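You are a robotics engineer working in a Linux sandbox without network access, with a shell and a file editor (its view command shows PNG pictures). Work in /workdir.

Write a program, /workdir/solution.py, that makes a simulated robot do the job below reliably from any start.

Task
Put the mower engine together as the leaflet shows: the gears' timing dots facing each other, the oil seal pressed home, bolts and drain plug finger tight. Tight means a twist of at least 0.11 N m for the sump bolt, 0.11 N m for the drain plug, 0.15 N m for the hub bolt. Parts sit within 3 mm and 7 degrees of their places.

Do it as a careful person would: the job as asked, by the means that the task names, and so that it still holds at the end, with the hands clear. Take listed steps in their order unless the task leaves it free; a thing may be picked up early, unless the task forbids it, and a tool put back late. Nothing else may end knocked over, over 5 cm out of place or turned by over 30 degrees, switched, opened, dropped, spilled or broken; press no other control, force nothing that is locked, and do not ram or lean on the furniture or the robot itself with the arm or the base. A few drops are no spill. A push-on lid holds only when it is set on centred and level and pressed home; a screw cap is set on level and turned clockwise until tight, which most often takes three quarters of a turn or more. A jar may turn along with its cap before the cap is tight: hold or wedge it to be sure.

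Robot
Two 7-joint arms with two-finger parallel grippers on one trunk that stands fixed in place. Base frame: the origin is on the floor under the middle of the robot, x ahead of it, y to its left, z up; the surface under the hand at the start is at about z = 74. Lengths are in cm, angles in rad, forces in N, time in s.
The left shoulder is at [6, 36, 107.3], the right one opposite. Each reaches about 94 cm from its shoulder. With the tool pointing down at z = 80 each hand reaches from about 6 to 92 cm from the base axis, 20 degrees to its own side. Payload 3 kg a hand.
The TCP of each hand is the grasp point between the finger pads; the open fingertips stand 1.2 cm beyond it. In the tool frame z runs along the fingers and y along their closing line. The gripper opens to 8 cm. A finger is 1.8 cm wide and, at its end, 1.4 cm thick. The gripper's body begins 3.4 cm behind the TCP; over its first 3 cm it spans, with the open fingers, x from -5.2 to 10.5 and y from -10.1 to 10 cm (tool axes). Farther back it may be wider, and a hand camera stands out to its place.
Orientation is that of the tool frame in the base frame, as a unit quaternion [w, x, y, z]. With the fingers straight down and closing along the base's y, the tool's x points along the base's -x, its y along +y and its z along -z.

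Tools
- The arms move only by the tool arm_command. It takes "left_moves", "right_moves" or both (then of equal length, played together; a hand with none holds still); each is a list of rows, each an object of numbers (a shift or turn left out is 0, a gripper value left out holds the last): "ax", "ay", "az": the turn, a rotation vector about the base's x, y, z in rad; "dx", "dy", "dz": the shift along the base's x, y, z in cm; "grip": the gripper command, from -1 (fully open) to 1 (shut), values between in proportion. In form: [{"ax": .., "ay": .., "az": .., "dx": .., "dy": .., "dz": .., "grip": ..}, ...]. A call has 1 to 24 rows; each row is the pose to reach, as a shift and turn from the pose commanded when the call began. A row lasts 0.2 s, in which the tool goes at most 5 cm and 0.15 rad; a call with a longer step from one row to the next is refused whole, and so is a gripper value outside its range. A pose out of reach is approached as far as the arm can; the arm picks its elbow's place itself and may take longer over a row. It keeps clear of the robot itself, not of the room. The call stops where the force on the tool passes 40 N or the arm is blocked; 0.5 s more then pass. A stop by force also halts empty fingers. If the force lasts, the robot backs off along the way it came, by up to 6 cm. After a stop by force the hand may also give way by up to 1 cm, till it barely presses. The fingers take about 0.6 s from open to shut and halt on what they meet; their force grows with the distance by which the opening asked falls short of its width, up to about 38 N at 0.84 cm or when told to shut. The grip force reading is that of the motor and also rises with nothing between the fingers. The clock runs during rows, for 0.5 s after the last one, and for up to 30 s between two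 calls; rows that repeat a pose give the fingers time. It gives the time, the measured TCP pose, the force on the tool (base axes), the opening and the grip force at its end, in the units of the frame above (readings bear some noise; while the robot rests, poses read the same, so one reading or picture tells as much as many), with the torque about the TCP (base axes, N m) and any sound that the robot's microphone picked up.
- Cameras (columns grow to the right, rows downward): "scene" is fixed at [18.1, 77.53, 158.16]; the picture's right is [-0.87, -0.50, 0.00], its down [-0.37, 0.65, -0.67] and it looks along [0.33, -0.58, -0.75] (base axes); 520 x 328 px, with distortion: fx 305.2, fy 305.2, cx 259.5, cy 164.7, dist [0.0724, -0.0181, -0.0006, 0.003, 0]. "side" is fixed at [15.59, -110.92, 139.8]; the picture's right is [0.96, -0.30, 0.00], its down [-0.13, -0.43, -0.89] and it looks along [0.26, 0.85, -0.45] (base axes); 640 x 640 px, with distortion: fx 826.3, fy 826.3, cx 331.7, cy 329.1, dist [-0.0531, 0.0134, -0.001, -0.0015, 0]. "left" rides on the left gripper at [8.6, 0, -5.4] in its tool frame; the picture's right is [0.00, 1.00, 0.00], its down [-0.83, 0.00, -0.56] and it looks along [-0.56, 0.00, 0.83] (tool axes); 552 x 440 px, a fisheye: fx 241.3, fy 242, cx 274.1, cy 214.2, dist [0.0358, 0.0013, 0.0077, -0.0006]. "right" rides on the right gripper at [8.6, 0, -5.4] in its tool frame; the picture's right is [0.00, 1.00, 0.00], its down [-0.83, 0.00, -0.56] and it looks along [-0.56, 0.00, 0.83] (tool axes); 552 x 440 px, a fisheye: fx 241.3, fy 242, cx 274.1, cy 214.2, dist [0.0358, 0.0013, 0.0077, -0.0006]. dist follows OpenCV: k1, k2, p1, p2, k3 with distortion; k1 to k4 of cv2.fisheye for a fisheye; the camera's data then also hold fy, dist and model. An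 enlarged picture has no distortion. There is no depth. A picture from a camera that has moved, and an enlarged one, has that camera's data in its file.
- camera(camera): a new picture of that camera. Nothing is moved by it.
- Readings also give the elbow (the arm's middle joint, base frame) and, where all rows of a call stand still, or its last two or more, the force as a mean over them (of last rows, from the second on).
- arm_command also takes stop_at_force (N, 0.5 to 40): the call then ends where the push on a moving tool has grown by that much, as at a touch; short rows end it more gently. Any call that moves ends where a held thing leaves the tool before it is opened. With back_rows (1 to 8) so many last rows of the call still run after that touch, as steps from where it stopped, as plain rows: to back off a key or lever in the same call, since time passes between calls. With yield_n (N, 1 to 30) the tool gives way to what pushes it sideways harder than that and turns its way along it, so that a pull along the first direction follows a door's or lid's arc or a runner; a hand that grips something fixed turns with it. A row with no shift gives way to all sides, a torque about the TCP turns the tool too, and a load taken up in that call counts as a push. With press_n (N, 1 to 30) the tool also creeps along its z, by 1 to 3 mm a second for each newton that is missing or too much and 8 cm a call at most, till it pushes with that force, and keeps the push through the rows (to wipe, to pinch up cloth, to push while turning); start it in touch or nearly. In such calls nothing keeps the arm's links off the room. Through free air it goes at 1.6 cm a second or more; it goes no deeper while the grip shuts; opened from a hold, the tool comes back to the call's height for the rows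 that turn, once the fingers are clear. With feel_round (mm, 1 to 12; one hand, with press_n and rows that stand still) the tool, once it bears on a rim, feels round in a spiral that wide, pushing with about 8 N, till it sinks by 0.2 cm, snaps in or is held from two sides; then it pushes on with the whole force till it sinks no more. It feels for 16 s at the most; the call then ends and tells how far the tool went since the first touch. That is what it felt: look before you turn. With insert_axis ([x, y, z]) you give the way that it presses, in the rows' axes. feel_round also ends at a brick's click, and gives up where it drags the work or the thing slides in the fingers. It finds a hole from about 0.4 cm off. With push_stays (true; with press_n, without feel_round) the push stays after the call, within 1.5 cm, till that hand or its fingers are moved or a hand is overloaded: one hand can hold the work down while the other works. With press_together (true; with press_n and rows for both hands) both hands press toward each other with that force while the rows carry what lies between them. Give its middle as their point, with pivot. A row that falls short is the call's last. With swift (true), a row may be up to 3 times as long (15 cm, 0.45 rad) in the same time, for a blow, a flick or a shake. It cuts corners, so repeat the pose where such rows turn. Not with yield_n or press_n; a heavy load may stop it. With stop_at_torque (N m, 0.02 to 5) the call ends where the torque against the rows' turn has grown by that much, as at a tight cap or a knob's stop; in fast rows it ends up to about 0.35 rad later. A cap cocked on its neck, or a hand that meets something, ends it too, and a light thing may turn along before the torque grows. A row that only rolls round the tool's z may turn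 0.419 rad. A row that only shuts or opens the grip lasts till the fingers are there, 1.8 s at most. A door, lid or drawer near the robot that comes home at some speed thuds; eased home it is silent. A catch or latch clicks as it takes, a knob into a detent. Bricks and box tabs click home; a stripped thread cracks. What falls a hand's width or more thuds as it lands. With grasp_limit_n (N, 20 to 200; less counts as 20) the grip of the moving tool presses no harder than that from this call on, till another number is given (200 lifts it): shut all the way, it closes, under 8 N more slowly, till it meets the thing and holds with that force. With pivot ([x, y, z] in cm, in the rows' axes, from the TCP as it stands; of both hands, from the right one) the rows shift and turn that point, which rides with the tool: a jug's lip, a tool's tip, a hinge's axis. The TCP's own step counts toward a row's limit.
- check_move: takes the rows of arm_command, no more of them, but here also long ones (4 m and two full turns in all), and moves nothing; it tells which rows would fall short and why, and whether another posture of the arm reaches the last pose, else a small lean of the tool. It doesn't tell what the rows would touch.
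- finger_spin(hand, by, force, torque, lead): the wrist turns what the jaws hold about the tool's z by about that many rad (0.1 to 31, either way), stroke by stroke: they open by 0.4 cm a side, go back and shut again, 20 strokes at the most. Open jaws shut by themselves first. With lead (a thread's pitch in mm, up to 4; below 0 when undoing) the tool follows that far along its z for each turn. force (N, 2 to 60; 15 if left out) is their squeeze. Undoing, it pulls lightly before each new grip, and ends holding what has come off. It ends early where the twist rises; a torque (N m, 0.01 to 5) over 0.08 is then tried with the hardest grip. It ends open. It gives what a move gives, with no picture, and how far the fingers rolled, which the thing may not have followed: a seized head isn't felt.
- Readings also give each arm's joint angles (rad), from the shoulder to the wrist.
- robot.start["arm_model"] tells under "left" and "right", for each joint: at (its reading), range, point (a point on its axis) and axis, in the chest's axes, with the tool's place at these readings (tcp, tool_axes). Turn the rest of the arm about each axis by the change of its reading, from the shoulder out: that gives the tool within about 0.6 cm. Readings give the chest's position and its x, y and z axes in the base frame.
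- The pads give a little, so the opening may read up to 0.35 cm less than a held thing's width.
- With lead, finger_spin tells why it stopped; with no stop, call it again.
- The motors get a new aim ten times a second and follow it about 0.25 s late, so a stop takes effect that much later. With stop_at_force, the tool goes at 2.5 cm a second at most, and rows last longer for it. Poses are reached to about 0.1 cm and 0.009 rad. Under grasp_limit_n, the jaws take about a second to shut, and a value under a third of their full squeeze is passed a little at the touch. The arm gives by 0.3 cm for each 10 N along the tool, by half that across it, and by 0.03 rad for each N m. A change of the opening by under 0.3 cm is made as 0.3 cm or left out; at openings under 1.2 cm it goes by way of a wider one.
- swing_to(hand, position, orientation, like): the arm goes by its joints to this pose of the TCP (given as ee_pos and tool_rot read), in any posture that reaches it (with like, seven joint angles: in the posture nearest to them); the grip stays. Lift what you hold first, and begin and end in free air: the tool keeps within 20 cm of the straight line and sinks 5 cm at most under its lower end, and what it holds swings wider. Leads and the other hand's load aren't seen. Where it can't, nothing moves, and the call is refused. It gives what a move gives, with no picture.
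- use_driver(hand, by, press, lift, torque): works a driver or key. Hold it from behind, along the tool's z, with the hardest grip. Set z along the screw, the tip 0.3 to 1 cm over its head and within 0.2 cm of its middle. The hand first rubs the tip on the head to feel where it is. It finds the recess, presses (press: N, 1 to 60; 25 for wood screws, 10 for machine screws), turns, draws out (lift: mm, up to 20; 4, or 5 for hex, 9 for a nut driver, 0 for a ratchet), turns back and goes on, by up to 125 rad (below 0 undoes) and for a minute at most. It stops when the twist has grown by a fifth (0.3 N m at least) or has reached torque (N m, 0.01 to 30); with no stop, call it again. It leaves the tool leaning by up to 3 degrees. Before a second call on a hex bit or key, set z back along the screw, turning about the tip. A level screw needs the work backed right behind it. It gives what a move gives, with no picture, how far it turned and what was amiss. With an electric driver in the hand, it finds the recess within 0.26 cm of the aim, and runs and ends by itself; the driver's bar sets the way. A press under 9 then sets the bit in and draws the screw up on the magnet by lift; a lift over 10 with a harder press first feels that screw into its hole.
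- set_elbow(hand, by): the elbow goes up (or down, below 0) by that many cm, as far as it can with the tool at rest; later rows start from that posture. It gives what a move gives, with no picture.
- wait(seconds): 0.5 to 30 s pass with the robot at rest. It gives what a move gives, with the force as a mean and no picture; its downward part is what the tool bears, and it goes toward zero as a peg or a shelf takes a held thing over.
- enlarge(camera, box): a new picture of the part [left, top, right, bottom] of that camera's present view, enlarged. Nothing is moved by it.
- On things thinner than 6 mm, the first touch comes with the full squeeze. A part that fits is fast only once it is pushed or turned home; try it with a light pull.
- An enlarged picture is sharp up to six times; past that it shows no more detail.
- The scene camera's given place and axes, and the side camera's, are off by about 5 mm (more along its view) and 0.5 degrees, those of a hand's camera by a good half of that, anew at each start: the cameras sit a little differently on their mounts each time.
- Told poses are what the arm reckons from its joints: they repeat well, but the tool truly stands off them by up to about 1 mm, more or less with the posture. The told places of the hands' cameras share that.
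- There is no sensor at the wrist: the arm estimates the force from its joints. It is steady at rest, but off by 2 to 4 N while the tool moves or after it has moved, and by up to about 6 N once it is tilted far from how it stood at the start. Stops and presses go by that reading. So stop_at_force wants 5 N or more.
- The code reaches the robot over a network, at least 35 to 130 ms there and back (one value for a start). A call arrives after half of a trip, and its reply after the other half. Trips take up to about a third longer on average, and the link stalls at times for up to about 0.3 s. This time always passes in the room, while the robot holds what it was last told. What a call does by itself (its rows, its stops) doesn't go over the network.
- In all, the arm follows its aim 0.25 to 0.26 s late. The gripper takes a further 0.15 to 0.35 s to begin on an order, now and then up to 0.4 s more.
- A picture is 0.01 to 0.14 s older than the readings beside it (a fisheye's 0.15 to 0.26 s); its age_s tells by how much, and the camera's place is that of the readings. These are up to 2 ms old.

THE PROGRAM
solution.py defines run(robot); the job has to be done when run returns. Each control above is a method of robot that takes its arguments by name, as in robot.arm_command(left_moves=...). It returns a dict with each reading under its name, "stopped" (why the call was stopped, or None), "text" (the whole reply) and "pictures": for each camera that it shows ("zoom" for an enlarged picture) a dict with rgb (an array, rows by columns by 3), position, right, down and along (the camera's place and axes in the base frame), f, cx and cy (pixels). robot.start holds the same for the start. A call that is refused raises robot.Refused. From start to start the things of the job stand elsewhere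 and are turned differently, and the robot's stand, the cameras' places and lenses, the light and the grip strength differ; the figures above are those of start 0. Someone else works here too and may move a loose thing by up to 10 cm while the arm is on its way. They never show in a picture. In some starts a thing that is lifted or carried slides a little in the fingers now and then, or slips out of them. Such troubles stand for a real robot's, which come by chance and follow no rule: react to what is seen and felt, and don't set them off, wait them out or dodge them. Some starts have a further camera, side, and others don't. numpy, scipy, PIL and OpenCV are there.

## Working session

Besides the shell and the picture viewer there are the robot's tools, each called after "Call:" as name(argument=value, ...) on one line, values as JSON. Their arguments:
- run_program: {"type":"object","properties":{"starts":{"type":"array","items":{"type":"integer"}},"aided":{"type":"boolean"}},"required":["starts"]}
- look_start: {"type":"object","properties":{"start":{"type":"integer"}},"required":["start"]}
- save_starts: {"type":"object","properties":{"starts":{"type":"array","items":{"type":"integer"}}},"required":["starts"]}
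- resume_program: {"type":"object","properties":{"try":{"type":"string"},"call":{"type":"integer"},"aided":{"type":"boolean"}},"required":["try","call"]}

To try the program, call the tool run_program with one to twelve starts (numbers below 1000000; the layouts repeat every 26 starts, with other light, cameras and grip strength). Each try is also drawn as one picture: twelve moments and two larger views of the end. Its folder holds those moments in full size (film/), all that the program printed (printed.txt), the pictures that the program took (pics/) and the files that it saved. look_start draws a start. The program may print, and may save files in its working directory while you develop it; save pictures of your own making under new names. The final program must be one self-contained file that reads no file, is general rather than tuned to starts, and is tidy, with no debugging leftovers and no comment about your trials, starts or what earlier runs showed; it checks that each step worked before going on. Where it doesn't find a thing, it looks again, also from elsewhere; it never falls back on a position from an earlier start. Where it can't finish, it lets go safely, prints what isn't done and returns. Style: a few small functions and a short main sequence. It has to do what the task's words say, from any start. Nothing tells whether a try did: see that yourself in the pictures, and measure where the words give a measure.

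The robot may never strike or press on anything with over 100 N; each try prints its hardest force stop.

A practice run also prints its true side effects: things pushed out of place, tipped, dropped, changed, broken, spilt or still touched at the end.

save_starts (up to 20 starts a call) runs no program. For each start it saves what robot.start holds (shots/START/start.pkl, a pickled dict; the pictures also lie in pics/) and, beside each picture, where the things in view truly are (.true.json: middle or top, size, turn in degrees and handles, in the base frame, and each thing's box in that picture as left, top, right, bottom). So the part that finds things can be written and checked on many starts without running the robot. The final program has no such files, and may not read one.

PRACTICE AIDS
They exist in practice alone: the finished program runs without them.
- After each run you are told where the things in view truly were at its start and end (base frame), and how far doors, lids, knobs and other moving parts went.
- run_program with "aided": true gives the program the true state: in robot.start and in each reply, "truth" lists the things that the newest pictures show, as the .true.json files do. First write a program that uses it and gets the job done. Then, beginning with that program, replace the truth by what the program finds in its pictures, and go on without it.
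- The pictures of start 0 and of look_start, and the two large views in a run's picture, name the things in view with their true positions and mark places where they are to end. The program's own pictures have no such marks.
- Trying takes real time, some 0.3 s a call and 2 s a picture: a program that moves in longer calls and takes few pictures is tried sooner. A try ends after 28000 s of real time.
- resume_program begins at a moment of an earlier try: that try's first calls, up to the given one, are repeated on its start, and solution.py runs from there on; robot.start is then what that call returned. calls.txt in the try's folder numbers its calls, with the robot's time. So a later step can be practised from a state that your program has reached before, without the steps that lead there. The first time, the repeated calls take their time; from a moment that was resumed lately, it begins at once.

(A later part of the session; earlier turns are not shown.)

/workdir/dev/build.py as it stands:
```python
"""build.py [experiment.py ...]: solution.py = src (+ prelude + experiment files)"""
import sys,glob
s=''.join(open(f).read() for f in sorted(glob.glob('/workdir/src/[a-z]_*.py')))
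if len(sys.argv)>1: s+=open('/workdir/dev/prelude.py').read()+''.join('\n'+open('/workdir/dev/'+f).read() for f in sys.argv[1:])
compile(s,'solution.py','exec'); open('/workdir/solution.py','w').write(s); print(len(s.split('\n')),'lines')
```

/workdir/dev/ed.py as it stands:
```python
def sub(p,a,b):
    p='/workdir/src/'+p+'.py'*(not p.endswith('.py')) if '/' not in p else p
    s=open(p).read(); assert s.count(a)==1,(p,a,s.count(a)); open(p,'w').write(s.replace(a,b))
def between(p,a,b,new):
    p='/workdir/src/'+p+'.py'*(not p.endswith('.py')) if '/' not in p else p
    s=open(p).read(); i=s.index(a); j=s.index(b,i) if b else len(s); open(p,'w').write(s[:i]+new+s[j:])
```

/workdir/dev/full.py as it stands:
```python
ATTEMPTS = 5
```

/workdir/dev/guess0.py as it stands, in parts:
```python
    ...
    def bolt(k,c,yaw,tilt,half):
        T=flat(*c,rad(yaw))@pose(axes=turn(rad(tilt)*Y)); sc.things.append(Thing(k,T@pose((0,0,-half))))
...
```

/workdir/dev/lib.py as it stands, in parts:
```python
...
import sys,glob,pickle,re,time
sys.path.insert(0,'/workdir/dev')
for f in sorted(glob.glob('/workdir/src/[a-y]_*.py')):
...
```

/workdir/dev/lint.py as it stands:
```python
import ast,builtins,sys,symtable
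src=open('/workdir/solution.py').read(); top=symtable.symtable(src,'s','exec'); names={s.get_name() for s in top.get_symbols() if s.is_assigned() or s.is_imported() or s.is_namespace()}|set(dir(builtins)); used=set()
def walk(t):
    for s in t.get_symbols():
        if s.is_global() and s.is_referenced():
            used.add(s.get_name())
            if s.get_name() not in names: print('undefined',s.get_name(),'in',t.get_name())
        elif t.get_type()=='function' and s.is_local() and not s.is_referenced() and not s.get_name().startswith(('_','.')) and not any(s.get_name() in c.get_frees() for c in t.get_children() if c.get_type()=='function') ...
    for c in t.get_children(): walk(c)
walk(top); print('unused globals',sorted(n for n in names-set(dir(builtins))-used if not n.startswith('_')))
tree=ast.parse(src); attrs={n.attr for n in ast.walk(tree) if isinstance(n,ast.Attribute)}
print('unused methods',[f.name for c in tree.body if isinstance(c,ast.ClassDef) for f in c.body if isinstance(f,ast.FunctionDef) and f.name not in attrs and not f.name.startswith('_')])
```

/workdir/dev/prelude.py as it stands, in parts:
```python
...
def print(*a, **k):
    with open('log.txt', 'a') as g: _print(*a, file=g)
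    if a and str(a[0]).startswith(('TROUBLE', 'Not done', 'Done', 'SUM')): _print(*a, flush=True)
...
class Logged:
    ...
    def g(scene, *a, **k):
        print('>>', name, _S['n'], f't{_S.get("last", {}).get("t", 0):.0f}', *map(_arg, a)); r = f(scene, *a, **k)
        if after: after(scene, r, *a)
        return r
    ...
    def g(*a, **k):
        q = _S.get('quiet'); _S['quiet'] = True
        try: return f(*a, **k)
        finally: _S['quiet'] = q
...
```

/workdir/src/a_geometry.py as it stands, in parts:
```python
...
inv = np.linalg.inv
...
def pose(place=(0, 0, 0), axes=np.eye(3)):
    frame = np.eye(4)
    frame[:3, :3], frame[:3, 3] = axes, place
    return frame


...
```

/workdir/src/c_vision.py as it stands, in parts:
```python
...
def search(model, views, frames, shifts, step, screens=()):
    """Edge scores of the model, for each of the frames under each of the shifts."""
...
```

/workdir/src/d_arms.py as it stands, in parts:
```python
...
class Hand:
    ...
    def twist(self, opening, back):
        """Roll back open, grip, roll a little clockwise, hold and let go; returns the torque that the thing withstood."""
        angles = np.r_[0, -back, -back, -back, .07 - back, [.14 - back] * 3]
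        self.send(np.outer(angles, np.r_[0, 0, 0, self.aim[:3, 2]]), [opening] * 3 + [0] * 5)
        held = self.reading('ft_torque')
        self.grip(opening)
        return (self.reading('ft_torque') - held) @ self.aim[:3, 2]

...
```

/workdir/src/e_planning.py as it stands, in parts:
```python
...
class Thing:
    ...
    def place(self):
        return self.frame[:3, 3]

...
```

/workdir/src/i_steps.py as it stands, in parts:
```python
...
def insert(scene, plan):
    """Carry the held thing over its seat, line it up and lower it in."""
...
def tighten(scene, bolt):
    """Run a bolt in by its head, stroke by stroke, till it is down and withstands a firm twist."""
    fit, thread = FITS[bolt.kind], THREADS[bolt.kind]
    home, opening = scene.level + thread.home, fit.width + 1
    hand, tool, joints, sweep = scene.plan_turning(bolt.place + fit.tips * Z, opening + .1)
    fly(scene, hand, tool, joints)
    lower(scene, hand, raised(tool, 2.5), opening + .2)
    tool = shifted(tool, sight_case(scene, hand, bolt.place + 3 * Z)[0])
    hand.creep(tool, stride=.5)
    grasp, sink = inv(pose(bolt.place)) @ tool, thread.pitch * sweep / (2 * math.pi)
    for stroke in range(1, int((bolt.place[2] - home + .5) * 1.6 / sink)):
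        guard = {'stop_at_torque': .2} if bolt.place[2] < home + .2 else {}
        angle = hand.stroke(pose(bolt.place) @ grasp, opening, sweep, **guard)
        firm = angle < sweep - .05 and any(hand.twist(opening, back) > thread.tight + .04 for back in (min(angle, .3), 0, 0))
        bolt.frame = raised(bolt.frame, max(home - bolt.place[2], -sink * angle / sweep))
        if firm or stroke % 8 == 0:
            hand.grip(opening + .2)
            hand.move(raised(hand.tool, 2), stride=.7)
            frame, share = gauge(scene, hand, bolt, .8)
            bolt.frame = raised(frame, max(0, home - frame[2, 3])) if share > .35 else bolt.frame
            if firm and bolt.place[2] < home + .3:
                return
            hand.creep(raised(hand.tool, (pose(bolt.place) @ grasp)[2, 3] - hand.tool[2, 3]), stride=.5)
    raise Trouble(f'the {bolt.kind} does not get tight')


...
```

```bash
cd /workdir; cat > dev/tw.py <<'E'
import sys,re
# compact view of the strokes of each tighten
for run in sys.argv[1:]:
    out=[]
    for l in open(f'/workdir/runs/{run}/log.txt'):
        if l.startswith('>> tighten'):
            if out: print(' '.join(out))
            out=[run[4:], l.split()[4][:5], '|']; act=True
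        elif l.startswith('>> install') and out:
            print(' '.join(out)); out=[]
        elif out:
            if l.startswith('TWIST'): out.append('t'+l.split()[1].replace('0.','.'))
            elif l.startswith('GAUGE'): out.append('G'+l.split()[-3])
            else:
                m=re.search(r'arm_c . (\d+)x\[0.0, 0.0, 0.0, \S+ \S+ (-\d\.\d+)\] (\{.*\})? ->.*side (-?\d+).* M\[.*, (\S+)\] o(\S+) g(\S+)',l)
                if m:
                    st='stopped' in l
                    r=re.search(r'row (\d+)',l)
                    out.append((f'S{r.group(1)}/{m.group(1)}' if st else '~' if m.group(3) else '.'))
    if out: print(' '.join(out))
E
python3 dev/tw.py 046_start8 046_start10 046_start11 046_start28 046_start29 046_start30 046_start38 | sed 's/\. \. /../g; s/ \. / ./g' | cut -c1-260; sed -n 1340,1354p runs/046_start10/log.txt | cut -c1-330
```

```text
start8 sump | ........G7.29 ... ~ ~ ~ ~ ~ G7.08 S6/6 t-.01 t.00 t.01 ~ S4/6 t-.04 t-.05 t.11 ~ S6/6 t-.11 t.16 G6.87
start8 sump | ........G7.44 ......S6/6 S6/6 G6.94 S6/6 S6/6 S3/6 t-.11 t-.01 t.13 S3/6 t-.15 t.05 t.08 S4/6 t.12 t.25 G6.95
start8 sump | ........G7.48 ........G7.13 ~ ~ ~ ~ ~ ~ S5/5 t-.11 t.10 t.08 ~ G6.94 S2/5 t.16 G6.85
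start8 sump | ........G7.34 ....~ S4/6 t-.03 t-.01 t-.01 ~ S6/6 t-.01 t-.02 t.00 G7.10 ~ ~ S6/6 t-.08 t.08 t.16 G7.01 G6.82 G6.95
start8 drain | ........G10.83 ......~ ~ G10.47 ~ S5/5 t-.01 t.01 t.07 S4/5 t-.10 t.21 G10.37
start8 hub | ........G17.02 ....... ~ G16.65 ~ S6/6 t-.24 t.30 G16.52
start10 sump | ........G7.32 ....~ ~ ~ S2/6 t-.02 t-.02 t-.02 G7.08 ~ ~ S6/6 t-.01 t-.13 t.12 S4/6 t-.03 t-.04 t.24 G6.93
start10 sump | ........G7.45 ....... S6/6 G7.12 S6/6 S5/6 t-.09 t-.02 t.10 S3/6 t-.14 t-.07 t.20 G6.97
start10 sump | ........G7.39 ......~ ~ G7.04 ~ S2/5 t-.01 t-.02 t-.02 ~ ~ ~ ~ S4/5 t-.12 t-.07 t.21 G6.89
start10 sump | ........G7.36 ..... ~ ~ ~ G6.94 ~ S3/6 t-.03 t.00 t-.01 S3/6 t-.02 t-.03 t-.02 S6/6 t-.06 t.17 G6.96 G6.72 G7.12
start10 drain | ........G10.77 ..... ~ S2/5 t.16 G10.63
start10 hub | ........G16.94 ..... ~ S3/6 t-.02 t-.03 t-.03 ~ G16.61 ~ ~ S2/6 t.01 t.01 t.01 S5/6 t-.23 t-.05 t.21 G16.47
start11 sump | ........G7.32 ....~ ~ ~ ~ G7.00 ~ ~ S2/6 t.12 t.07 t.12 S3/6 t-.00 t.11 t.11 S3/6 t-.11 t.25 G7.01
start11 sump | ........G7.42 ......S6/6 S6/6 G7.08 S6/6 S6/6 t-.08 t-.04 t-.01 S5/6 t.05 t.30 G6.94
start11 sump | ........G7.36 ..... ~ ~ ~ G6.99 ~ ~ ~ S3/5 t.00 t.01 t.00 S5/5 t-.02 t-.02 t-.01 S4/5 t-.15 t-.16 t.17 G6.91
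start11 sump | ........G7.39 ..... S3/6 t-.02 t-.02 t-.01 ~ ~ G6.91 ~ ~ S5/6 t-.15 t-.04 t.12 S2/6 t.21 G6.98 G6.75 G6.79
start11 drain | ........G10.78 ..... ~ ~ ~ G10.48 S3/5 t.09 t.02 t-.13 ~ ~ S5/5 t-.03 t.05 t.04 S4/5 t-.24 t.07 t.34 G10.42
start11 hub | ........G16.97 ......~ ~ G16.64 ~ S6/6 ~ S2/6 t.17 t.09 t.17 S2/6 t.26 G16.62
start28 sump | ........G7.32 ....S3/6 t-.01 t-.03 t-.02 ~ ~ ~ G6.97 ~ S6/6 S5/6 t-.17 t.06 t.16 G6.93
start28 sump | ........G7.27 ..S6/6 S6/6 S6/6 S6/6 S6/6 S6/6 G6.94 S6/6 S6/6 t-.15 t-.08 t.08 S3/6 t-.13 t.05 t.34 G6.86
start28 sump | ........G7.50 ........G7.18 ~ ~ ~ ~ ~ S4/5 t.28 G7.02
start28 sump | ........G7.33 ....~ ~ ~ ~ G7.02 ~ ~ S3/6 t-.14 t-.01 t.16 G6.88 G6.62 G6.73
start28 drain | ........G10.79 ..... S5/5 t.01 t-.02 t-.00 ~ ~ G10.47 S3/5 t-.01 t-.01 t.02 ~ S4/5 t.38 G10.40
start28 hub | ........G16.95 ......~ ~ G16.54 ~ S6/6 t-.06 t-.09 t.49 G16.55
start29 sump | ........G7.43 ......~ ~ G7.04 ~ ~ S3/6 t-.12 t.21 G6.91
start29 sump | ........G7.34 ....S6/6 S6/6 S6/6 ~ G6.97 S6/6 S6/6 S3/6 t-.16 t.03 t.18 G7.02
start29 sump | ........G7.50 ........G7.13 S5/5 t-.01 t-.02 t-.01 ~ S5/5 t-.02 t.01 t-.01 ~ S5/5 t.00 t.02 t.00 S5/5 S3/5 t-.16 t-.02 t.22 G6.79
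start29 sump | ........G7.34 ....S6/6 t.00 t-.02 t-.02 ~ ~ ~ G7.12 ~ S6/6 t-.09 t.22 G7.04 G6.95 G6.72
start29 drain | ........G10.81 ......~ ~ G10.57 ~ ~ S3/5 t-.15 t.09 t.11 S4/5 t-.25 t.35 G10.41
start29 hub | ... S6/6 t-.03 t-.01 t-.11 ....G17.06 ........G16.70 ~ S6/6 t-.12 t.17 t.37 G16.59
start38 sump | ........G7.31 ... ~ S6/6 t-.02 t-.01 t-.03 ~ ~ S5/6 t-.02 t-.02 t-.02 G6.92 ~ ~ S4/6 t-.16 t.03 t.18 G6.91
start38 sump | ........G7.35 ....S6/6 S6/6 S6/6 S6/6 G6.99 S3/6 t-.01 t-.01 t-.02 S6/6 S6/6 t-.05 t-.09 t.31 G7.00
start38 sump | ........G7.50 ........G7.23 ..~ ~ ~ S5/5 t.01 t.05 t-.06 S2/5 t.08 t-.05 t-.01 S2/5 t.13 t.06 t.10 G6.99 S2/5 t.10 t.10 t.00 S4/5 t-.17 t.13 t.16 G6.92
start38 sump | ........G7.38 ..... S5/6 t-.02 t-.02 t-.02 ~ ~ G6.98 ~ S3/6 t-.03 t-.01 t-.02 ~ S3/6 t-.13 t.16 G6.86 G6.75 G6.94
start38 drain | ........G10.78 ..... ~ S2/5 t.00 t-.01 t-.01 S2/5 t.00 t.01 t-.01 G10.59 .~ ~ S3/5 t-.09 t.05 t.15 G10.32
   1071 t2320 arm_c r 7x[-0.04, -0.01, -2.04, -0.0, -0.0, -0.0] {'stop_at_force': 10.0} -> [-3.06, 5.69, 13.78] side -120 tilt 0.3 F[-0.4, 1.1, 3.3] M[-0.45, 0.07, 0.03] o2.87 g0.0 w1
   1072 t2322 arm_c r 8x[0.17, 0.13, 0.0, 0.01, -0.0, 1.75] g0.0 {'grasp_limit_n': 200} -> [-2.91, 5.76, 13.79] side -20 tilt 0.3 F[-1.9, 0.0, 1.1] M[-0.35, -0.29, 0.05] o1.78 g28.6 w4
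   1073 t2324 arm_c r 5x[0.0, 0.0, 0.0, 0.0, -0.0, -1.75]  -> [-3.01, 5.72, 13.72] side -121 tilt 0.2 F[-6.4, -0.7, 2.5] M[-0.3, -0.32, 0.24] o1.78 g27.8 w8
   1074 t2328 arm_c r 8x[0.0, 0.0, -0.04, -0.0, 0.0, 1.75] g0.0 {'grasp_limit_n': 200} -> [-2.91, 5.76, 13.64] side -20 tilt 0.3 F[-0.4, -1.8, 2.8] M[-0.18, -0.03, -0.11] o1.65 g28.2 w9
   1075 t2329 arm_c r 5x[0.0, 0.0, 0.0, -0.0, 0.0, -1.75]  -> [-3.02, 5.72, 13.6] side -120 tilt 0.3 F[-4.4, -3.4, 2.5] M[-0.02, -0.06, 0.02] o1.61 g28.0 w9
   1076 t2333 arm_c r 8x[0.0, 0.0, -0.04, 0.0, -0.0, 1.75] g0.0 {'grasp_limit_n': 200} -> [-2.93, 5.74, 13.65] side -20 tilt 0.1 F[-2.6, -0.1, 2.8] M[-0.24, -0.03, 0.22] o1.78 g27.5 w9
   1077 t2335 arm_c r 5x[0.0, 0.0, 0.0, -0.0, 0.0, -1.75]  -> [-3.0, 5.74, 13.6] side -120 tilt 0.2 F[-2.3, -3.4, 2.0] M[-0.25, 0.08, 0.12] o1.78 g27.8 w9
   1078 t2339 arm_c r 8x[0.0, 0.0, -0.04, 0.0, -0.0, 1.75] g0.0 {'grasp_limit_n': 200} -> [-2.91, 5.77, 13.6] side -20 tilt 0.2 F[-0.9, 1.1, 1.7] M[-0.43, 0.04, 0.18] o1.82 g27.5 w10
   1079 t2340 arm_c r 5x[0.0, 0.0, 0.0, -0.0, 0.0, -1.75]  -> [-3.0, 5.72, 13.55] side -121 tilt 0.3 F[-3.9, 0.4, 0.9] M[-0.62, -0.11, 0.16] o1.82 g28.1 w9
   1080 t2344 arm_c r 8x[0.0, 0.0, -0.04, 0.0, -0.0, 1.75] g0.0 {'grasp_limit_n': 200} -> [-2.92, 5.77, 13.57] side -20 tilt 0.1 F[0.1, -1.7, 2.3] M[-0.35, -0.02, 0.12] o1.61 g27.5 w10
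   1081 t2346 arm_c r 5x[0.0, 0.0, 0.0, -0.0, 0.0, -1.75]  -> [-3.0, 5.72, 13.54] side -120 tilt 0.1 F[-3.6, -0.5, 2.1] M[-0.15, -0.03, 0.13] o1.57 g28.5 w13
   1082 t2349 arm_c r 8x[0.0, 0.0, -0.04, 0.0, -0.0, 1.75] g0.0 {'grasp_limit_n': 200} -> [-2.96, 5.77, 13.54] side -20 tilt 0.3 F[-2.3, 0.8, 1.7] M[-0.36, -0.12, 0.33] o1.78 g28.2 w14
   1083 t2351 arm_c r 5x[0.0, 0.0, 0.0, -0.0, 0.0, -1.75] {'stop_at_torque': 0.2} -> [-2.97, 5.77, 13.49] side -120 tilt 0.1 F[-2.9, 1.2, 2.3] M[-0.15, 0.24, 0.2] o1.78 g27.6 w12
   1084 t2354 arm_c r 8x[0.0, 0.0, -0.04, 0.0, -0.0, 1.75] g0.0 {'grasp_limit_n': 200} -> [-2.9, 5.75, 13.48] side -20 tilt 0.3 F[-1.3, -1.4, 3.5] M[-0.21, 0.11, -0.07] o1.78 g27.8 w9
   1085 t2355 arm_c r 5x[0.0, 0.0, 0.0, -0.0, 0.0, -1.75] {'stop_at_torque': 0.2} -> [-2.91, 5.74, 13.47] side -27 tilt 0.2 F[-0.7, -0.2, 2.1] M[-0.16, 0.05, 0.3] o1.78 g28.3 w6 stopped in row 2 (right hand): the torque grew by the amount asked; the commanded pose is now the measured one
```

```bash
cd /workdir; cat > /tmp/e.py <<'E'
import sys; sys.path.insert(0,'/workdir/dev')
from ed import *
sub('i_steps', '''    """Run a bolt in by its head, stroke by stroke, till it is down and withstands a firm twist."""''',
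'''    """Run a bolt in by its head, stroke by stroke, till it is down and has withstood a firm twist more than once."""''')
sub('i_steps', '''    grasp, sink = inv(pose(bolt.place)) @ tool, thread.pitch * sweep / (2 * math.pi)
''','''    grasp, sink, firm = inv(pose(bolt.place)) @ tool, thread.pitch * sweep / (2 * math.pi), 0
''')
sub('i_steps', '''        firm = angle < sweep - .05 and any(hand.twist(opening, back) > thread.tight + .04 for back in (min(angle, .3), 0, 0))
''','''        held = angle < sweep - .05 and any(hand.twist(opening, back) > thread.tight + .04 for back in (min(angle, .3), 0, 0))
        firm += held
''')
sub('i_steps', '''        if firm or stroke % 8 == 0:''','''        if held and firm > 1 or stroke % 8 == 0:''')
sub('i_steps', '''            if firm and bolt.place[2] < home + .3:''','''            if held and firm > 1 and bolt.place[2] < home + .1 * min(firm, 4):''')
E
python3 /tmp/e.py; cat src/f_handling.py
```

```text
# ------------------------------------------------------------------------------------- handling

Dot = collections.namedtuple('Dot', 'place weights contrast')
DOTS = {'crank gear': Dot((0, 1.75, 1.2), (0, 1, -1), .15), 'camshaft': Dot((0, -3.05, 5.8), (-1, 0, 0), .12)}


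def rise(scene, hand):
    gap = scene.level + CRUISE - hand.tool[2, 3]
    if gap > 1:
        lifts = np.minimum([.4, 1, 2, 3.5, 6, *range(9, int(gap) + 8, 4)], gap)
        hand.send(np.outer(lifts[:np.argmax(lifts) + 1], [0, 0, 1, 0, 0, 0]))


def cruise(scene, hand, goal, joints):
    """Swing to a pose high above the bench; in stages, if the arm can't do it at once."""
    arrived = hand.swing(goal, joints)
    if arrived is None:
        postures = np.linspace(hand.reading('joint angles'), joints, 5)[1:]
        tools = hand.arm.forward(postures)[0]
        tools[:, 2, 3], tools[-1] = np.maximum(tools[:, 2, 3], scene.level + CRUISE), goal
        arrived = all(map(hand.swing, tools, hand.arm.solve(tools, postures)[0]))
    if not arrived:
        raise Trouble('the arm did not get there')


def park(scene, hand):
    goal = pose((30, math.copysign(62, hand.arm.shoulder[1]), scene.level + CRUISE + 4)) @ DOWN
    if norm(goal[:3, 3] - hand.tool[:3, 3]) > 3:
        rise(scene, hand)
        cruise(scene, hand, goal, hand.arm.postures(goal[None])[0][0])


def fly(scene, hand, tool, joints):
    """Bring a hand to cruising height above a pose; the other hand makes room first."""
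    rise(scene, hand)
    for other in scene.hands:
        if other is not hand:
            park(scene, other)
    cruise(scene, hand, scene.perch(hand, tool), joints)


def headroom(scene, hand, tool, room):
    """How far above a pose the hand has to be to have that much room all round."""
    skin = hand_skin(round(hand.opening, 1))
    return lift_needed(scene.blocks(), spread(tool[None], skin), skin[:, 3] + room)[0]


def lower(scene, hand, goal, opening=None):
    """Down to a pose: briskly through free air, guarded near things and with a load."""
    brisk = max(scene.level + 11 - goal[2, 3], headroom(scene, hand, goal, 2))
    if not hand.load and hand.tool[2, 3] > goal[2, 3] + brisk + 1:
        hand.move(raised(goal, brisk), stride=4, grip=opening)
    elif opening:
        hand.grip(opening)
    if norm(goal[:3, 3] - hand.tool[:3, 3]) > .15 and hand.creep(goal) > .3:
        raise Trouble('the hand met something on its way down')


def leanings(model, frame, floor):
    """The frame of a lying thing with one end or the other propped up."""
    middle, skin = carry(frame, model.height / 2 * Z), model.skin(.5)
    frames = np.array([turned(frame, pitch * laid(frame)[:3, 1], middle) for pitch in np.linspace(-.6, .6, 13)])
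    return raised(frames, floor - spread(frames, skin)[..., 2].min(1))


def fit_tumbled(thing, views, frame, floor, reach, screens):
    """Refine the frame of a thing that isn't upright; at rest on the floor, if that fits about as well."""
    model, spin, along = thing.model, .08 * (not thing.round), flat(0, 0, floor, heading(frame[:3, 2]))
    centre, tilt = model.height / 2 * Z, min(model.rests, key=lambda tilt: abs(tilt - tilt_of(frame)))
    rest = along @ model.tipped(tilt) @ inv(laid(frame)) @ frame
    rest = shifted(rest, (carry(frame, centre) - carry(rest, centre)) * [1, 1, 0])
    axes, level = laid(frame)[:3, [2, 1, 0]], np.c_[np.eye(3), rest[:3, 2], Y, Z]
    frame, share = refine(model, views, frame, (.2, .2, .15, spin, .05, .05), reach, screens, axes, centre)
    rest, other = refine(model, views, rest, (.2, .2, .02, spin, 0, .05), reach + .1, screens, level, centre)
    return rest if other > share - .06 else frame, max(share, other)


def locate(scene, thing, views, span=1., sweep=None, propped=True):
    """Fit a resting thing to the pictures, within span of its known place; returns the share of edges that fit."""
    model, screens, floor = thing.model, scene.screens(thing), scene.floor(thing.foot)
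    tilted = math.sin(tilt_of(thing.frame)) > .1
    sweep = sweep or min(.3, span / model.radius / 4 * (1 + 2 * tilted))
    angles = np.linspace(-sweep, sweep, max(7, int(sweep / .05))) if tilted or not thing.round else [0]
    frames = [turned(thing.frame, angle * Z, thing.middle) for angle in angles]
    steps, reach = np.linspace(-span, span, 21), max(.12, span / 6)
    starts = [likeliest(model, views, frames, grid(steps, steps, [0]), span / 10, screens, .03 / span)]
    if thing.lying and propped:
        frames = [turned(frame, angle * Z, thing.middle) for frame in leanings(model, starts[0], floor) for angle in (-.08, 0, .08)]
        starts.append(likeliest(model, views, frames, grid(*[np.linspace(-1, 1, 17)] * 2, [0]), .12, screens, .02))
    fits = []
    for handicap, frame in zip((0, .04), starts):
        if thing.kind in THREADED:
            frame = likeliest(model, views, thing.rolls(frame), grid(*[steps[9:12]] * 2, [0]), span / 10, screens)
        frame, share = (refine(model, views, frame, (.2, .2, .05, 0, 0, .08 * (not thing.round)), reach, screens)
                        if thing.upright else fit_tumbled(thing, views, frame, floor, reach, screens))
        fits.append((share - handicap, laid(frame) if thing.lying else frame))
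    share, frame = max(fits, key=lambda fit: fit[0])
    thing.frame = frame if share > .35 else thing.frame
    return share


def shows(scene, thing, view):
    """The share of a thing's edges that a picture has where they are expected; None if the thing is hidden."""
    points, normals = view.model_edges(thing.model, thing.frame, scene.screens(thing))
    if len(points) > 20:
        return view.match(view.pixels(points), normals, max(2., .1 * view.scale(thing.place)))[1].mean()
    return None


def read_dot(scene, thing, views):
    """Turn a gear's frame by whole teeth to where its timing dot shows; returns whether it shows."""
    dot = DOTS[thing.kind]
    frames = thing.frame @ spins(next(prism.count for prism in thing.model.prisms if isinstance(prism, Gear)))
    points, contrast, weight = spread(frames, dot.place + grid(*[(-.07, .07)] * 2, [0])), 0, 1e-9
    for view in views:
        seen = view.sees(points.mean(1) + .1 * Z, scene.screens()) * view.scale(thing.place)
        tone = np.log(view.sample(view.pixels(points)).mean(1)) @ dot.weights
        contrast, weight = contrast + seen * (tone - np.maximum(np.roll(tone, 2), np.roll(tone, -2))), weight + seen
    contrast = contrast / weight + np.zeros(len(frames))
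    second, best = np.argsort(contrast)[-2:]
    clear = contrast[best] > max(dot.contrast, 1.6 * contrast[second])
    thing.frame = frames[best * clear]
    return clear


def route(scene, hand, goal, joints, berth):
    """Tool poses and postures on the way to a goal, which keep a berth from the engine's middle while they can."""
    postures = np.linspace(hand.reading('joint angles'), hand.arm.solve(goal[None], joints[None])[0][0], 200)
    middle = carry(scene.bench, ENGINE_MIDDLE)[:2]
    places = hand.arm.forward(postures)[0][:, :2, 3] - middle
    places = np.r_[places[:1], unit(places) * np.maximum(norm(places, axis=1, keepdims=True), berth), places[-1:]] + middle
    line = np.c_[places, np.r_[postures[:1], postures, postures[-1:]]]
    lengths = np.r_[0, np.cumsum(abs(np.diff(line, axis=0) / (8, 8, *[.5] * 7)).max(1) + 1e-6)]
    shares = np.linspace(0, 1, 1 + math.ceil(lengths[-1]))
    line = np.array([np.interp(shares * lengths[-1], lengths, column) for column in line.T]).T
    tools = hand.arm.forward(line[:, 2:])[0]
    tools[:, :3, 3] = np.c_[line[:, :2], np.interp(shares, (0, 1), (hand.aim[2, 3], goal[2, 3]))]
    tools[0], tools[-1] = hand.aim, goal
    return tools, hand.arm.solve(tools, line[:, 2:])[0]


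def skim(scene, hand, tools, postures, margin):
    """The same way, as low as the things under it allow; gives the postures' strain too."""
    passed = np.array([part_way(*ends, share) for ends in itertools.pairwise(tools) for share in np.linspace(0, 1, 7)])
    balls = hand.arm.balls(np.linspace(postures[:-1], postures[1:], 7, axis=1).reshape(-1, 7))
    points = np.r_[hand_skin(round(hand.opening, 1))[:, :3], carry(inv(hand.grasp), hand.load.model.skin(.8))]
    blocks, sunk = [box(-200, 200, -200, 200, 0, scene.level + 1.5), *scene.blocks()], passed[:, 2, 3] - scene.level
    lifts = np.maximum(lift_needed(blocks, spread(raised(passed, -sunk), points), np.full(len(points), margin)),
                       lift_needed(blocks, balls - sunk[:, None, None] * Z, FOREARM[:, 2] + 1))
    heights = scene.level + lifts.reshape(-1, 7).max(1)
    tools = raised(tools, np.maximum(np.r_[heights, tools[-1, 2, 3]], np.r_[tools[0, 2, 3], heights]) - tools[:, 2, 3])
    return tools, *hand.arm.solve(tools, postures)


def waypoints(scene, hand, frame, joints, tries):
    """A way for the held thing to above a frame: low and round the engine at first, higher and straighter on later tries."""
    central, margin = norm((frame - scene.bench)[:2, 3]) < 1, 1.8 + hand.load.model.radius / 6 + 2.2 * tries
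    for berth in (15, 11, 0)[2 if central else tries:]:
        tools, postures, strain = skim(scene, hand, *route(scene, hand, frame @ hand.grasp, joints, berth), margin)
        strain += crowding([hand.arm.other_shoulder], hand.arm.balls(postures), FOREARM[:, 2])
        if strain.max() < 2 + 2 * strain[[0, -1]].max() < np.inf and abs(np.diff(postures, axis=0)).max() < .8:
            break
    return tools, postures


def ferry(scene, hand, frame, joints):
    """Carry the held thing to above a frame; where it doesn't get on, go back a little and try another way."""
    for tries in range(3):
        hand.creep(waypoints(scene, hand, frame, joints, tries)[0][0], 30)
        if hand.load.model.radius > 5 or tries:
            regard(scene, hand)
        for tool, posture in zip(*waypoints(scene, hand, frame, joints, tries)):
            before = hand.aim
            if not close(tool, before, .2, .02) and not hand.glide(tool, posture):
                hand.creep(before, 20)
                break
        else:
            return
    raise Trouble(f'the {hand.load.kind} met something on its way')


def regard(scene, hand):
    """Look at the held thing, and note how it sits in the fingers."""
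    thing, grasp = hand.load, hand.grasp
    thing.frame, model = hand.tool @ inv(grasp), thing.model
    view, screens, centre = hand.look(thing.corners(.8)), scene.screens(), grasp[:3, 3]
    views = [view.reddened() if thing.kind == 'gasket' else view]
    side, up = hand.tool[:3, 1], thing.frame[:3, 2]
    axes, spin = np.c_[unit(np.cross(side, up)), side, up], .06 * (not thing.round)

    def fitted(frame, tilt, handicap):
        slack = (.15, .06, .1, .4 * tilt, tilt, spin)
        frame, share = refine(model, views, frame, slack, .15 + model.radius * tilt, screens, axes, centre)
        return share - handicap, frame

    shifts = grid(np.linspace(-.3, .3, 7), np.linspace(-.15, .15, 5), (-.1, 0, .1)) @ axes.T
    near = likeliest(model, views, thing.rolls(thing.frame), shifts, .1, screens, .2)
    fits = [fitted(near, 0, 0), fitted(near, .06, .06)]
    if max(fit[0] for fit in fits) < .7 or model.height > 3 * model.radius:
        turns = grid([0], np.linspace(-.6, .6, 17), np.linspace(-.18, .18, 9) if model.radius > 5 else [0]) @ axes.T
        frames = [turned(frame, vector, hand.tool[:3, 3]) for vector in turns for frame in thing.rolls(thing.frame)]
        shifts = grid(np.linspace(-.6, .6, 9), [0], np.linspace(-1.2, .3, 11)) @ axes.T
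        fits.append(fitted(likeliest(model, views, frames, shifts, .15 + model.radius / 50, screens), .06, .07))
    share, frame = max(fits, key=lambda fit: fit[0])
    thing.frame = frame
    if share < .35:
        raise Trouble(f'the {thing.kind} is not seen in the hand')
    hand.grasp = inv(thing.frame) @ hand.tool


def sight_case(scene, hand, near):
    """How far from its known place this hand sees the engine round a point, and the pictures."""
    views = [hand.look(), hand.look(near + 4 * grid((-1, 1), (-1, 1), (0,)))]
    target = next((thing for thing in scene.things if thing.kind == 'cover' and thing.seated), scene.case)
    screens = scene.screens(target) + ([(hand.load.model, hand.load.frame)] if hand.load else [])
    shifts = grid(*[np.linspace(-.4, .4, 11)] * 2, (-.12, 0, .12))
    frame = likeliest(target.model, views, [target.frame], shifts, .08, screens, .1)
    frame, share = refine(target.model, views, frame, (.1, .1, .06, 0, 0, 0), .12, screens)
    return (frame[:3, 3] - target.place) * (share > .3), views
```

```bash
cd /workdir; echo "" > dev/full.py; python3 dev/build.py full.py; python3 -c "
import ast;ast.parse(open('solution.py').read())"; python3 dev/lint.py; cp -r src dev/src_047; df -h /workdir | tail -1; nproc
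```

```text
2413 lines
unused spacing in outlines
unused y0 in box
unused y1 in box
unused width in hexagon
unused at in hexagon
unused points in distance
unused points in bare
unused owner in bare
unused lid in skin
unused grown in wall
unused radius in ears
unused high in ears
unused bore in ears
unused opening in fingers
unused steps in fingers
unused margin in outlined
unused frame in outlined
unused xx in edge_maps
unused xy in edge_maps
unused yy in edge_maps
unused across in edge_maps
unused now in misses
unused elbow in balls
unused wrist in balls
unused across in balls
unused thing in put_down
unused tilt in put_down
unused now in righting_tilts
unused kinds in loose
unused self in seats
unused but in screens
unused feet in floor
unused self in releases
unused eyes in fetches
unused spots in room
unused middle in leanings
unused points in station
unused points in peek
unused eye in peek
unused mass in spot_case
unused opening in pad_offset
unused middle in calibrate
unused screens in halo
unused reach in fill_colour
unused frames in misfit
unused points in clearance
unused screens in explain
unused margin in explain
unused point in near
unused odd in find_rest
unused seats in fetch
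unused readings in run
unused k in print
unused names in truth
unused readings in restore
unused r in _done
unused r in _stock
unused a in _stock
unused hand in lambda
unused a in lambda
unused scene in lambda
unused a in lambda
unused globals ['restore']
unused methods []
/dev/vda        252G  6.0G   76G   8% /
2
```

Call:
run_program(starts=[13,14,15,16,17,18,19])

```text
start 13: the program ran to its end; ended at 4615 s after 2098 calls; force stops 0; side effects: none; picture: runs/047_start13/film.png
truly, at the start (base frame, cm): crank gear middle [74.3, 43.7, 75.1], turned 38.0 degrees; camshaft middle [53.2, 20.0, 78.0], turned -89.0 degrees; governor gear middle [48.5, 49.7, 75.1], turned -107.0 degrees; governor spool middle [45.2, 16.6, 74.7], turned 10.0 degrees; oil strainer middle [54.1, -9.5, 75.5], turned 163.0 degrees; thrust washer middle [29.5, -18.5, 75.5], turned -90.0 degrees; dowel pin middle [42.6, -8.3, 75.2], turned -129.0 degrees; dowel pin middle [32.9, -8.7, 75.2], turned -81.0 degrees; sump gasket middle [51.1, -23.8, 75.3], turned -90.0 degrees; sump cover middle [31.2, 25.7, 76.6], turned -67.0 degrees; drive pulley middle [44.5, 42.4, 74.9], turned 141.0 degrees; drive hub middle [62.9, 19.9, 75.6], turned 8.0 degrees; oil seal middle [40.6, -17.6, 74.4], turned -79.0 degrees; sump bolt middle [40.9, -32.1, 74.6], turned -82.0 degrees; sump bolt middle [32.2, -23.5, 74.6], turned -135.0 degrees; sump bolt middle [31.9, -39.4, 74.6], turned 138.0 degrees
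truly, at the end (base frame, cm): crank gear middle [43.0, 2.8, 82.1], turned -94.0 degrees; camshaft middle [43.0, 8.2, 80.4], turned -86.0 degrees; governor gear middle [38.0, 6.8, 82.1], turned 16.0 degrees; governor spool middle [38.0, 6.8, 83.8], turned -9.0 degrees; oil strainer middle [37.6, 0.4, 81.3], turned 118.0 degrees; thrust washer middle [43.0, 2.8, 83.3], turned 162.0 degrees; dowel pin middle [41.1, -3.5, 82.0], turned 179.0 degrees; sump gasket middle [44.8, 18.2, 82.0], turned -87.0 degrees; sump cover middle [41.4, 5.2, 84.8], turned -90.0 degrees; drive pulley middle [44.5, 42.4, 74.9], turned 141.0 degrees; drive hub middle [62.9, 19.9, 75.6], turned 8.0 degrees; oil seal middle [40.6, -17.6, 74.4], turned -79.0 degrees; sump bolt middle [47.6, 25.4, 74.7], turned 133.0 degrees; sump bolt middle [35.0, -2.1, 83.4], turned 136.0 degrees; sump bolt middle [36.7, 10.7, 84.3], turned -30.0 degrees; sump bolt middle [47.5, 11.8, 83.7], turned 148.0 degrees
Not done: sump bolt, drain plug, seal, pulley, hub, hub bolt (the sump bolt does not get tight).
SUM t4615 2098 calls cpu 631 ['the cover does not go in.', 'the cover does not go in.', 'the cover sits 0.3 cm too high.', 'the sump bolt slipped out.', 'the sump bolt is not seen in its place.', 'the sump bolt does not get tight.', 'the sump bolt does not get tight.', 'the sump bolt does not get tight.', 'the sump bolt does not get tight.', 'the sump bolt does not get tight.', 'the sump bolt does not get tight.', 'the sump bolt does not get tight.']

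start 14: the program ran to its end; ended at 3519 s after 1581 calls; force stops 1, the hardest at 40 N; side effects: none; picture: runs/047_start14/film.png
truly, at the start (base frame, cm): crank gear middle [65.6, -2.5, 75.1], turned 10.0 degrees; camshaft middle [74.0, 14.9, 78.0], turned -7.0 degrees; governor gear middle [72.4, -17.0, 75.1], turned -168.0 degrees; governor spool middle [72.0, 23.3, 74.7], turned 47.0 degrees; oil strainer middle [50.6, -50.5, 75.5], turned 45.0 degrees; thrust washer middle [39.5, -38.5, 75.5], turned -90.0 degrees; dowel pin middle [44.9, -25.3, 75.8], turned -154.0 degrees; dowel pin middle [38.2, -56.6, 75.2], turned -106.0 degrees; sump gasket middle [61.1, -43.8, 75.3], turned -90.0 degrees; sump cover middle [48.8, 6.7, 76.6], turned -32.0 degrees; drive pulley middle [69.9, 5.4, 74.9], turned -91.0 degrees; drive hub middle [89.5, 13.5, 75.6], turned 40.0 degrees; oil seal middle [75.5, -10.8, 74.4], turned 52.0 degrees; sump bolt middle [38.0, -27.5, 74.6], turned 133.0 degrees; sump bolt middle [60.9, -56.4, 74.7], turned 127.0 degrees; sump bolt middle [37.3, -16.4, 74.7], turned 176.0 degrees
truly, at the end (base frame, cm): 
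Done: the engine is together.
SUM t3519 1581 calls cpu 619 ['the washer slipped out.', 'the washer slipped out.', 'the fingers missed the washer.', 'the fingers did not get down to the seal.', 'the hub is not in sight.']

start 15: the program ran to its end; ended at 4391 s after 1603 calls; force stops 0; side effects: none; picture: runs/047_start15/film.png
truly, at the start (base frame, cm): crank gear middle [67.1, 61.0, 75.1], turned 150.0 degrees; camshaft middle [61.6, 48.8, 78.0], turned 45.0 degrees; governor gear middle [59.9, 35.5, 75.1], turned -62.0 degrees; governor spool middle [72.0, 39.1, 74.7], turned -138.0 degrees; oil strainer middle [71.0, 0.9, 75.5], turned -168.0 degrees; thrust washer middle [39.5, -8.5, 75.5], turned -90.0 degrees; dowel pin middle [39.8, 15.8, 75.2], turned 157.0 degrees; dowel pin middle [46.6, -2.7, 75.2], turned 10.0 degrees; sump gasket middle [61.1, -13.8, 75.3], turned -90.0 degrees; sump cover middle [41.7, 40.4, 76.6], turned -48.0 degrees; drive pulley middle [82.1, 54.4, 74.9], turned 24.0 degrees; drive hub middle [70.8, 20.2, 75.6], turned 118.0 degrees; oil seal middle [42.5, -2.9, 74.4], turned 179.0 degrees; sump bolt middle [48.0, -31.8, 74.7], turned 51.0 degrees; sump bolt middle [35.8, -0.9, 74.6], turned 124.0 degrees; sump bolt middle [64.4, 3.5, 74.6], turned -160.0 degrees
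truly, at the end (base frame, cm): 
Not done: dowel, gasket, cover, sump bolt, drain plug, seal, pulley, hub, hub bolt (no hand gets at the dowel).
SUM t4391 1603 calls cpu 2623 ['the washer slipped out.', 'the dowel slipped out.', 'the dowel does not keep still.', 'the dowel does not go in.', 'no hand gets at the dowel.', 'no hand gets at the dowel.', 'no hand gets at the dowel.', 'the dowel slipped out.', 'no hand gets at the dowel.', 'no hand gets at the dowel.', 'no hand gets at the dowel.']

start 16: the program ran to its end; ended at 3299 s after 1480 calls; force stops 0; side effects: none; picture: runs/047_start16/film.png
truly, at the start (base frame, cm): crank gear middle [68.7, 42.7, 75.1], turned 80.0 degrees; camshaft middle [83.2, 62.0, 78.0], turned 76.0 degrees; governor gear middle [74.4, 20.1, 75.1], turned -9.0 degrees; governor spool middle [48.8, 33.1, 74.7], turned 126.0 degrees; oil strainer middle [66.2, -26.3, 75.5], turned -171.0 degrees; thrust washer middle [44.5, -3.5, 75.5], turned -90.0 degrees; dowel pin middle [42.5, 27.5, 75.2], turned -111.0 degrees; dowel pin middle [56.1, -22.8, 75.2], turned 78.0 degrees; sump gasket middle [66.1, -8.8, 75.3], turned -90.0 degrees; sump cover middle [48.5, 49.1, 76.6], turned -85.0 degrees; drive pulley middle [78.1, 40.6, 74.9], turned 113.0 degrees; drive hub middle [69.3, 56.5, 75.6], turned -110.0 degrees; oil seal middle [79.4, -9.6, 74.4], turned -158.0 degrees; sump bolt middle [49.5, 3.8, 74.6], turned -11.0 degrees; sump bolt middle [40.1, 1.7, 74.7], turned -154.0 degrees; sump bolt middle [40.6, -14.5, 74.6], turned 136.0 degrees
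truly, at the end (base frame, cm): camshaft middle [58.0, 23.2, 80.4], turned -90.0 degrees; governor gear middle [53.0, 21.8, 82.1], turned 177.0 degrees; governor spool middle [53.0, 21.9, 83.8], turned 126.0 degrees; oil strainer middle [52.6, 15.4, 81.3], turned 39.0 degrees; thrust washer middle [58.0, 17.7, 83.3], turned 60.0 degrees; dowel pin middle [56.0, 11.5, 82.0], turned 119.0 degrees; dowel pin middle [57.1, 28.9, 82.0], turned 48.0 degrees; sump gasket middle [56.4, 20.2, 82.1], turned -90.0 degrees; sump cover middle [56.4, 20.2, 84.8], turned -90.0 degrees; drive pulley middle [58.0, 17.8, 88.8], turned 53.0 degrees; drive hub middle [58.0, 17.8, 91.3], turned -139.0 degrees; oil seal middle [58.0, 17.8, 87.3], turned -110.0 degrees; sump bolt middle [51.7, 25.7, 83.6], turned 160.0 degrees; sump bolt middle [62.5, 26.8, 83.6], turned 20.0 degrees; sump bolt middle [50.0, 12.9, 83.6], turned 132.0 degrees; sump bolt middle [62.3, 13.0, 83.6], turned -49.0 degrees
Done: the engine is together.
SUM t3299 1480 calls cpu 521 ['the camshaft is not where it was.', 'the camshaft is not where it was put.']

start 17: the program ran to its end; ended at 3460 s after 1589 calls; force stops 1, the hardest at 40 N; side effects: none; picture: runs/047_start17/film.png
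truly, at the start (base frame, cm): crank gear middle [54.8, 38.3, 75.1], turned -34.0 degrees; camshaft middle [79.5, 23.9, 78.0], turned 174.0 degrees; governor gear middle [71.0, 11.9, 75.1], turned -18.0 degrees; governor spool middle [70.1, 40.0, 74.7], turned 37.0 degrees; oil strainer middle [44.9, -16.9, 75.5], turned 119.0 degrees; thrust washer middle [49.5, -28.5, 75.5], turned -90.0 degrees; dowel pin middle [47.3, -23.1, 75.2], turned 128.0 degrees; dowel pin middle [48.9, -10.4, 75.2], turned 46.0 degrees; sump gasket middle [71.1, -33.8, 75.3], turned -90.0 degrees; sump cover middle [56.5, 20.4, 76.6], turned -101.0 degrees; drive pulley middle [80.3, 33.5, 74.9], turned 60.0 degrees; drive hub middle [81.5, 1.5, 75.6], turned -95.0 degrees; oil seal middle [80.9, -9.9, 74.4], turned 154.0 degrees; sump bolt middle [82.3, -20.0, 74.6], turned -82.0 degrees; sump bolt middle [45.8, -45.1, 74.6], turned 67.0 degrees; sump bolt middle [65.8, -13.9, 75.3], turned -1.0 degrees
truly, at the end (base frame, cm): crank gear middle [63.0, -7.2, 82.1], turned -91.0 degrees; camshaft middle [63.0, -1.8, 80.4], turned -88.0 degrees; governor spool middle [58.0, -3.1, 83.8], turned 7.0 degrees; oil strainer middle [57.6, -9.5, 81.3], turned 133.0 degrees; thrust washer middle [63.0, -7.1, 83.3], turned -15.0 degrees; dowel pin middle [62.1, 3.9, 82.0], turned 127.0 degrees; dowel pin middle [61.1, -13.5, 82.0], turned 91.0 degrees; sump gasket middle [61.3, -4.8, 82.1], turned -90.0 degrees; sump cover middle [61.4, -4.8, 84.8], turned -90.0 degrees; drive pulley middle [80.3, 33.5, 74.9], turned 60.0 degrees; drive hub middle [81.5, 1.5, 75.6], turned -95.0 degrees; oil seal middle [80.9, -9.9, 74.4], turned 154.0 degrees; sump bolt middle [55.0, -12.1, 83.6], turned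 -53.0 degrees; sump bolt middle [67.3, -12.0, 83.6], turned -62.0 degrees; sump bolt middle [65.8, -13.9, 75.3], turned -1.0 degrees; sump bolt middle [67.5, 1.8, 83.6], turned -31.0 degrees
Not done: sump bolt, drain plug, seal, pulley, hub, hub bolt (the sump bolt does not get tight).
SUM t3460 1589 calls cpu 433 ['the sump bolt is not in sight.', 'the sump bolt does not get tight.', 'the sump bolt does not get tight.', 'the sump bolt does not get tight.', 'the sump bolt does not get tight.', 'the sump bolt does not get tight.', 'the sump bolt does not get tight.', 'the sump bolt does not get tight.']

start 18: the program ran to its end; ended at 4121 s after 1854 calls; force stops 1, the hardest at 44 N; side effects: none; picture: runs/047_start18/film.png
truly, at the start (base frame, cm): crank gear middle [57.4, 50.8, 75.1], turned -52.0 degrees; camshaft middle [67.9, 20.3, 78.0], turned -55.0 degrees; governor gear middle [39.3, 18.5, 75.1], turned -111.0 degrees; governor spool middle [72.0, -0.2, 74.7], turned 169.0 degrees; oil strainer middle [74.4, -8.9, 75.5], turned 44.0 degrees; thrust washer middle [39.5, -18.5, 75.5], turned -90.0 degrees; dowel pin middle [47.1, -10.4, 75.2], turned -48.0 degrees; dowel pin middle [44.2, -42.9, 75.2], turned -101.0 degrees; sump gasket middle [61.1, -23.8, 75.3], turned -90.0 degrees; sump cover middle [43.8, 34.9, 76.6], turned -80.0 degrees; drive pulley middle [78.0, 33.1, 74.9], turned -5.0 degrees; drive hub middle [36.7, 3.9, 75.6], turned -69.0 degrees; oil seal middle [62.1, -17.5, 74.4], turned -54.0 degrees; sump bolt middle [43.2, -26.2, 74.6], turned -170.0 degrees; sump bolt middle [46.5, -14.4, 74.6], turned -61.0 degrees; sump bolt middle [36.2, -7.4, 74.6], turned -167.0 degrees
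truly, at the end (base frame, cm): crank gear middle [53.0, 2.8, 82.1], turned -90.0 degrees; camshaft middle [53.0, 8.2, 80.4], turned -90.0 degrees; governor gear middle [48.0, 6.9, 82.1], turned -26.0 degrees; governor spool middle [48.0, 6.9, 83.8], turned 70.0 degrees; oil strainer middle [47.6, 0.4, 81.3], turned 59.0 degrees; thrust washer middle [53.0, 2.8, 83.3], turned 130.0 degrees; dowel pin middle [52.1, 13.9, 82.0], turned -23.0 degrees; dowel pin middle [51.0, -3.5, 82.0], turned -143.0 degrees; sump gasket middle [51.4, 5.2, 82.1], turned -90.0 degrees; sump cover middle [51.4, 5.2, 84.8], turned -90.0 degrees; drive pulley middle [53.0, 2.8, 88.8], turned -35.0 degrees; drive hub middle [53.0, 2.8, 91.3], turned 111.0 degrees; oil seal middle [53.0, 2.8, 87.3], turned -9.0 degrees; sump bolt middle [46.7, 10.7, 83.6], turned 32.0 degrees; sump bolt middle [57.5, 11.8, 83.6], turned 4.0 degrees; sump bolt middle [45.0, -2.1, 83.6], turned -137.0 degrees
Done: the engine is together.
SUM t4121 1854 calls cpu 739 ['the crank gear slipped out.', 'the spool slipped out.', 'the hub bolt slipped out.', 'the hub bolt slipped out.']

start 19: the program ran to its end; ended at 3409 s after 1550 calls; force stops 6, the hardest at 49 N; side effects: none; picture: runs/047_start19/film.png
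truly, at the start (base frame, cm): crank gear middle [83.8, 53.5, 75.1], turned 21.0 degrees; camshaft middle [68.6, 60.2, 78.0], turned -18.0 degrees; governor gear middle [80.6, 31.9, 75.1], turned 174.0 degrees; governor spool middle [78.3, 58.7, 74.7], turned -106.0 degrees; oil strainer middle [47.0, 25.1, 75.5], turned 11.0 degrees; thrust washer middle [49.5, 1.5, 75.5], turned -90.0 degrees; dowel pin middle [52.3, 6.8, 75.2], turned -54.0 degrees; dowel pin middle [53.7, -6.1, 75.2], turned 56.0 degrees; sump gasket middle [71.1, -3.8, 75.3], turned -90.0 degrees; sump cover middle [53.5, 53.2, 76.6], turned -93.0 degrees; drive pulley middle [80.7, 65.6, 74.9], turned 178.0 degrees; drive hub middle [75.3, 41.6, 75.6], turned -146.0 degrees; oil seal middle [67.3, -21.0, 74.4], turned -117.0 degrees; sump bolt middle [84.2, 18.2, 74.7], turned 8.0 degrees; sump bolt middle [44.5, 6.5, 74.6], turned 149.0 degrees; sump bolt middle [45.3, -8.3, 74.6], turned 179.0 degrees
truly, at the end (base frame, cm): crank gear middle [63.0, 22.8, 82.1], turned -90.0 degrees; camshaft middle [63.0, 28.2, 80.4], turned -89.0 degrees; governor spool middle [58.0, 26.9, 83.8], turned -61.0 degrees; oil strainer middle [57.6, 20.4, 81.3], turned 72.0 degrees; thrust washer middle [63.0, 22.8, 83.3], turned 11.0 degrees; dowel pin middle [62.1, 33.9, 82.0], turned -55.0 degrees; dowel pin middle [61.0, 16.5, 82.0], turned 131.0 degrees; sump gasket middle [61.3, 25.2, 82.1], turned -90.0 degrees; sump cover middle [61.3, 25.2, 84.8], turned -90.0 degrees; drive pulley middle [63.0, 22.8, 88.8], turned 149.0 degrees; drive hub middle [63.0, 22.8, 91.3], turned -56.0 degrees; oil seal middle [63.0, 22.8, 87.3], turned 96.0 degrees; sump bolt middle [67.5, 31.8, 83.6], turned 48.0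 degrees; sump bolt middle [67.3, 18.0, 83.6], turned -97.0 degrees; sump bolt middle [54.9, 17.9, 83.6], turned -178.0 degrees; sump bolt middle [56.7, 30.7, 83.6], turned -176.0 degrees
Done: the engine is together.
SUM t3409 1550 calls cpu 630 ['the dowel sits 0.5 cm too high.', 'the sump bolt is not where it was pushed.', 'the sump bolt is not in sight.']
```

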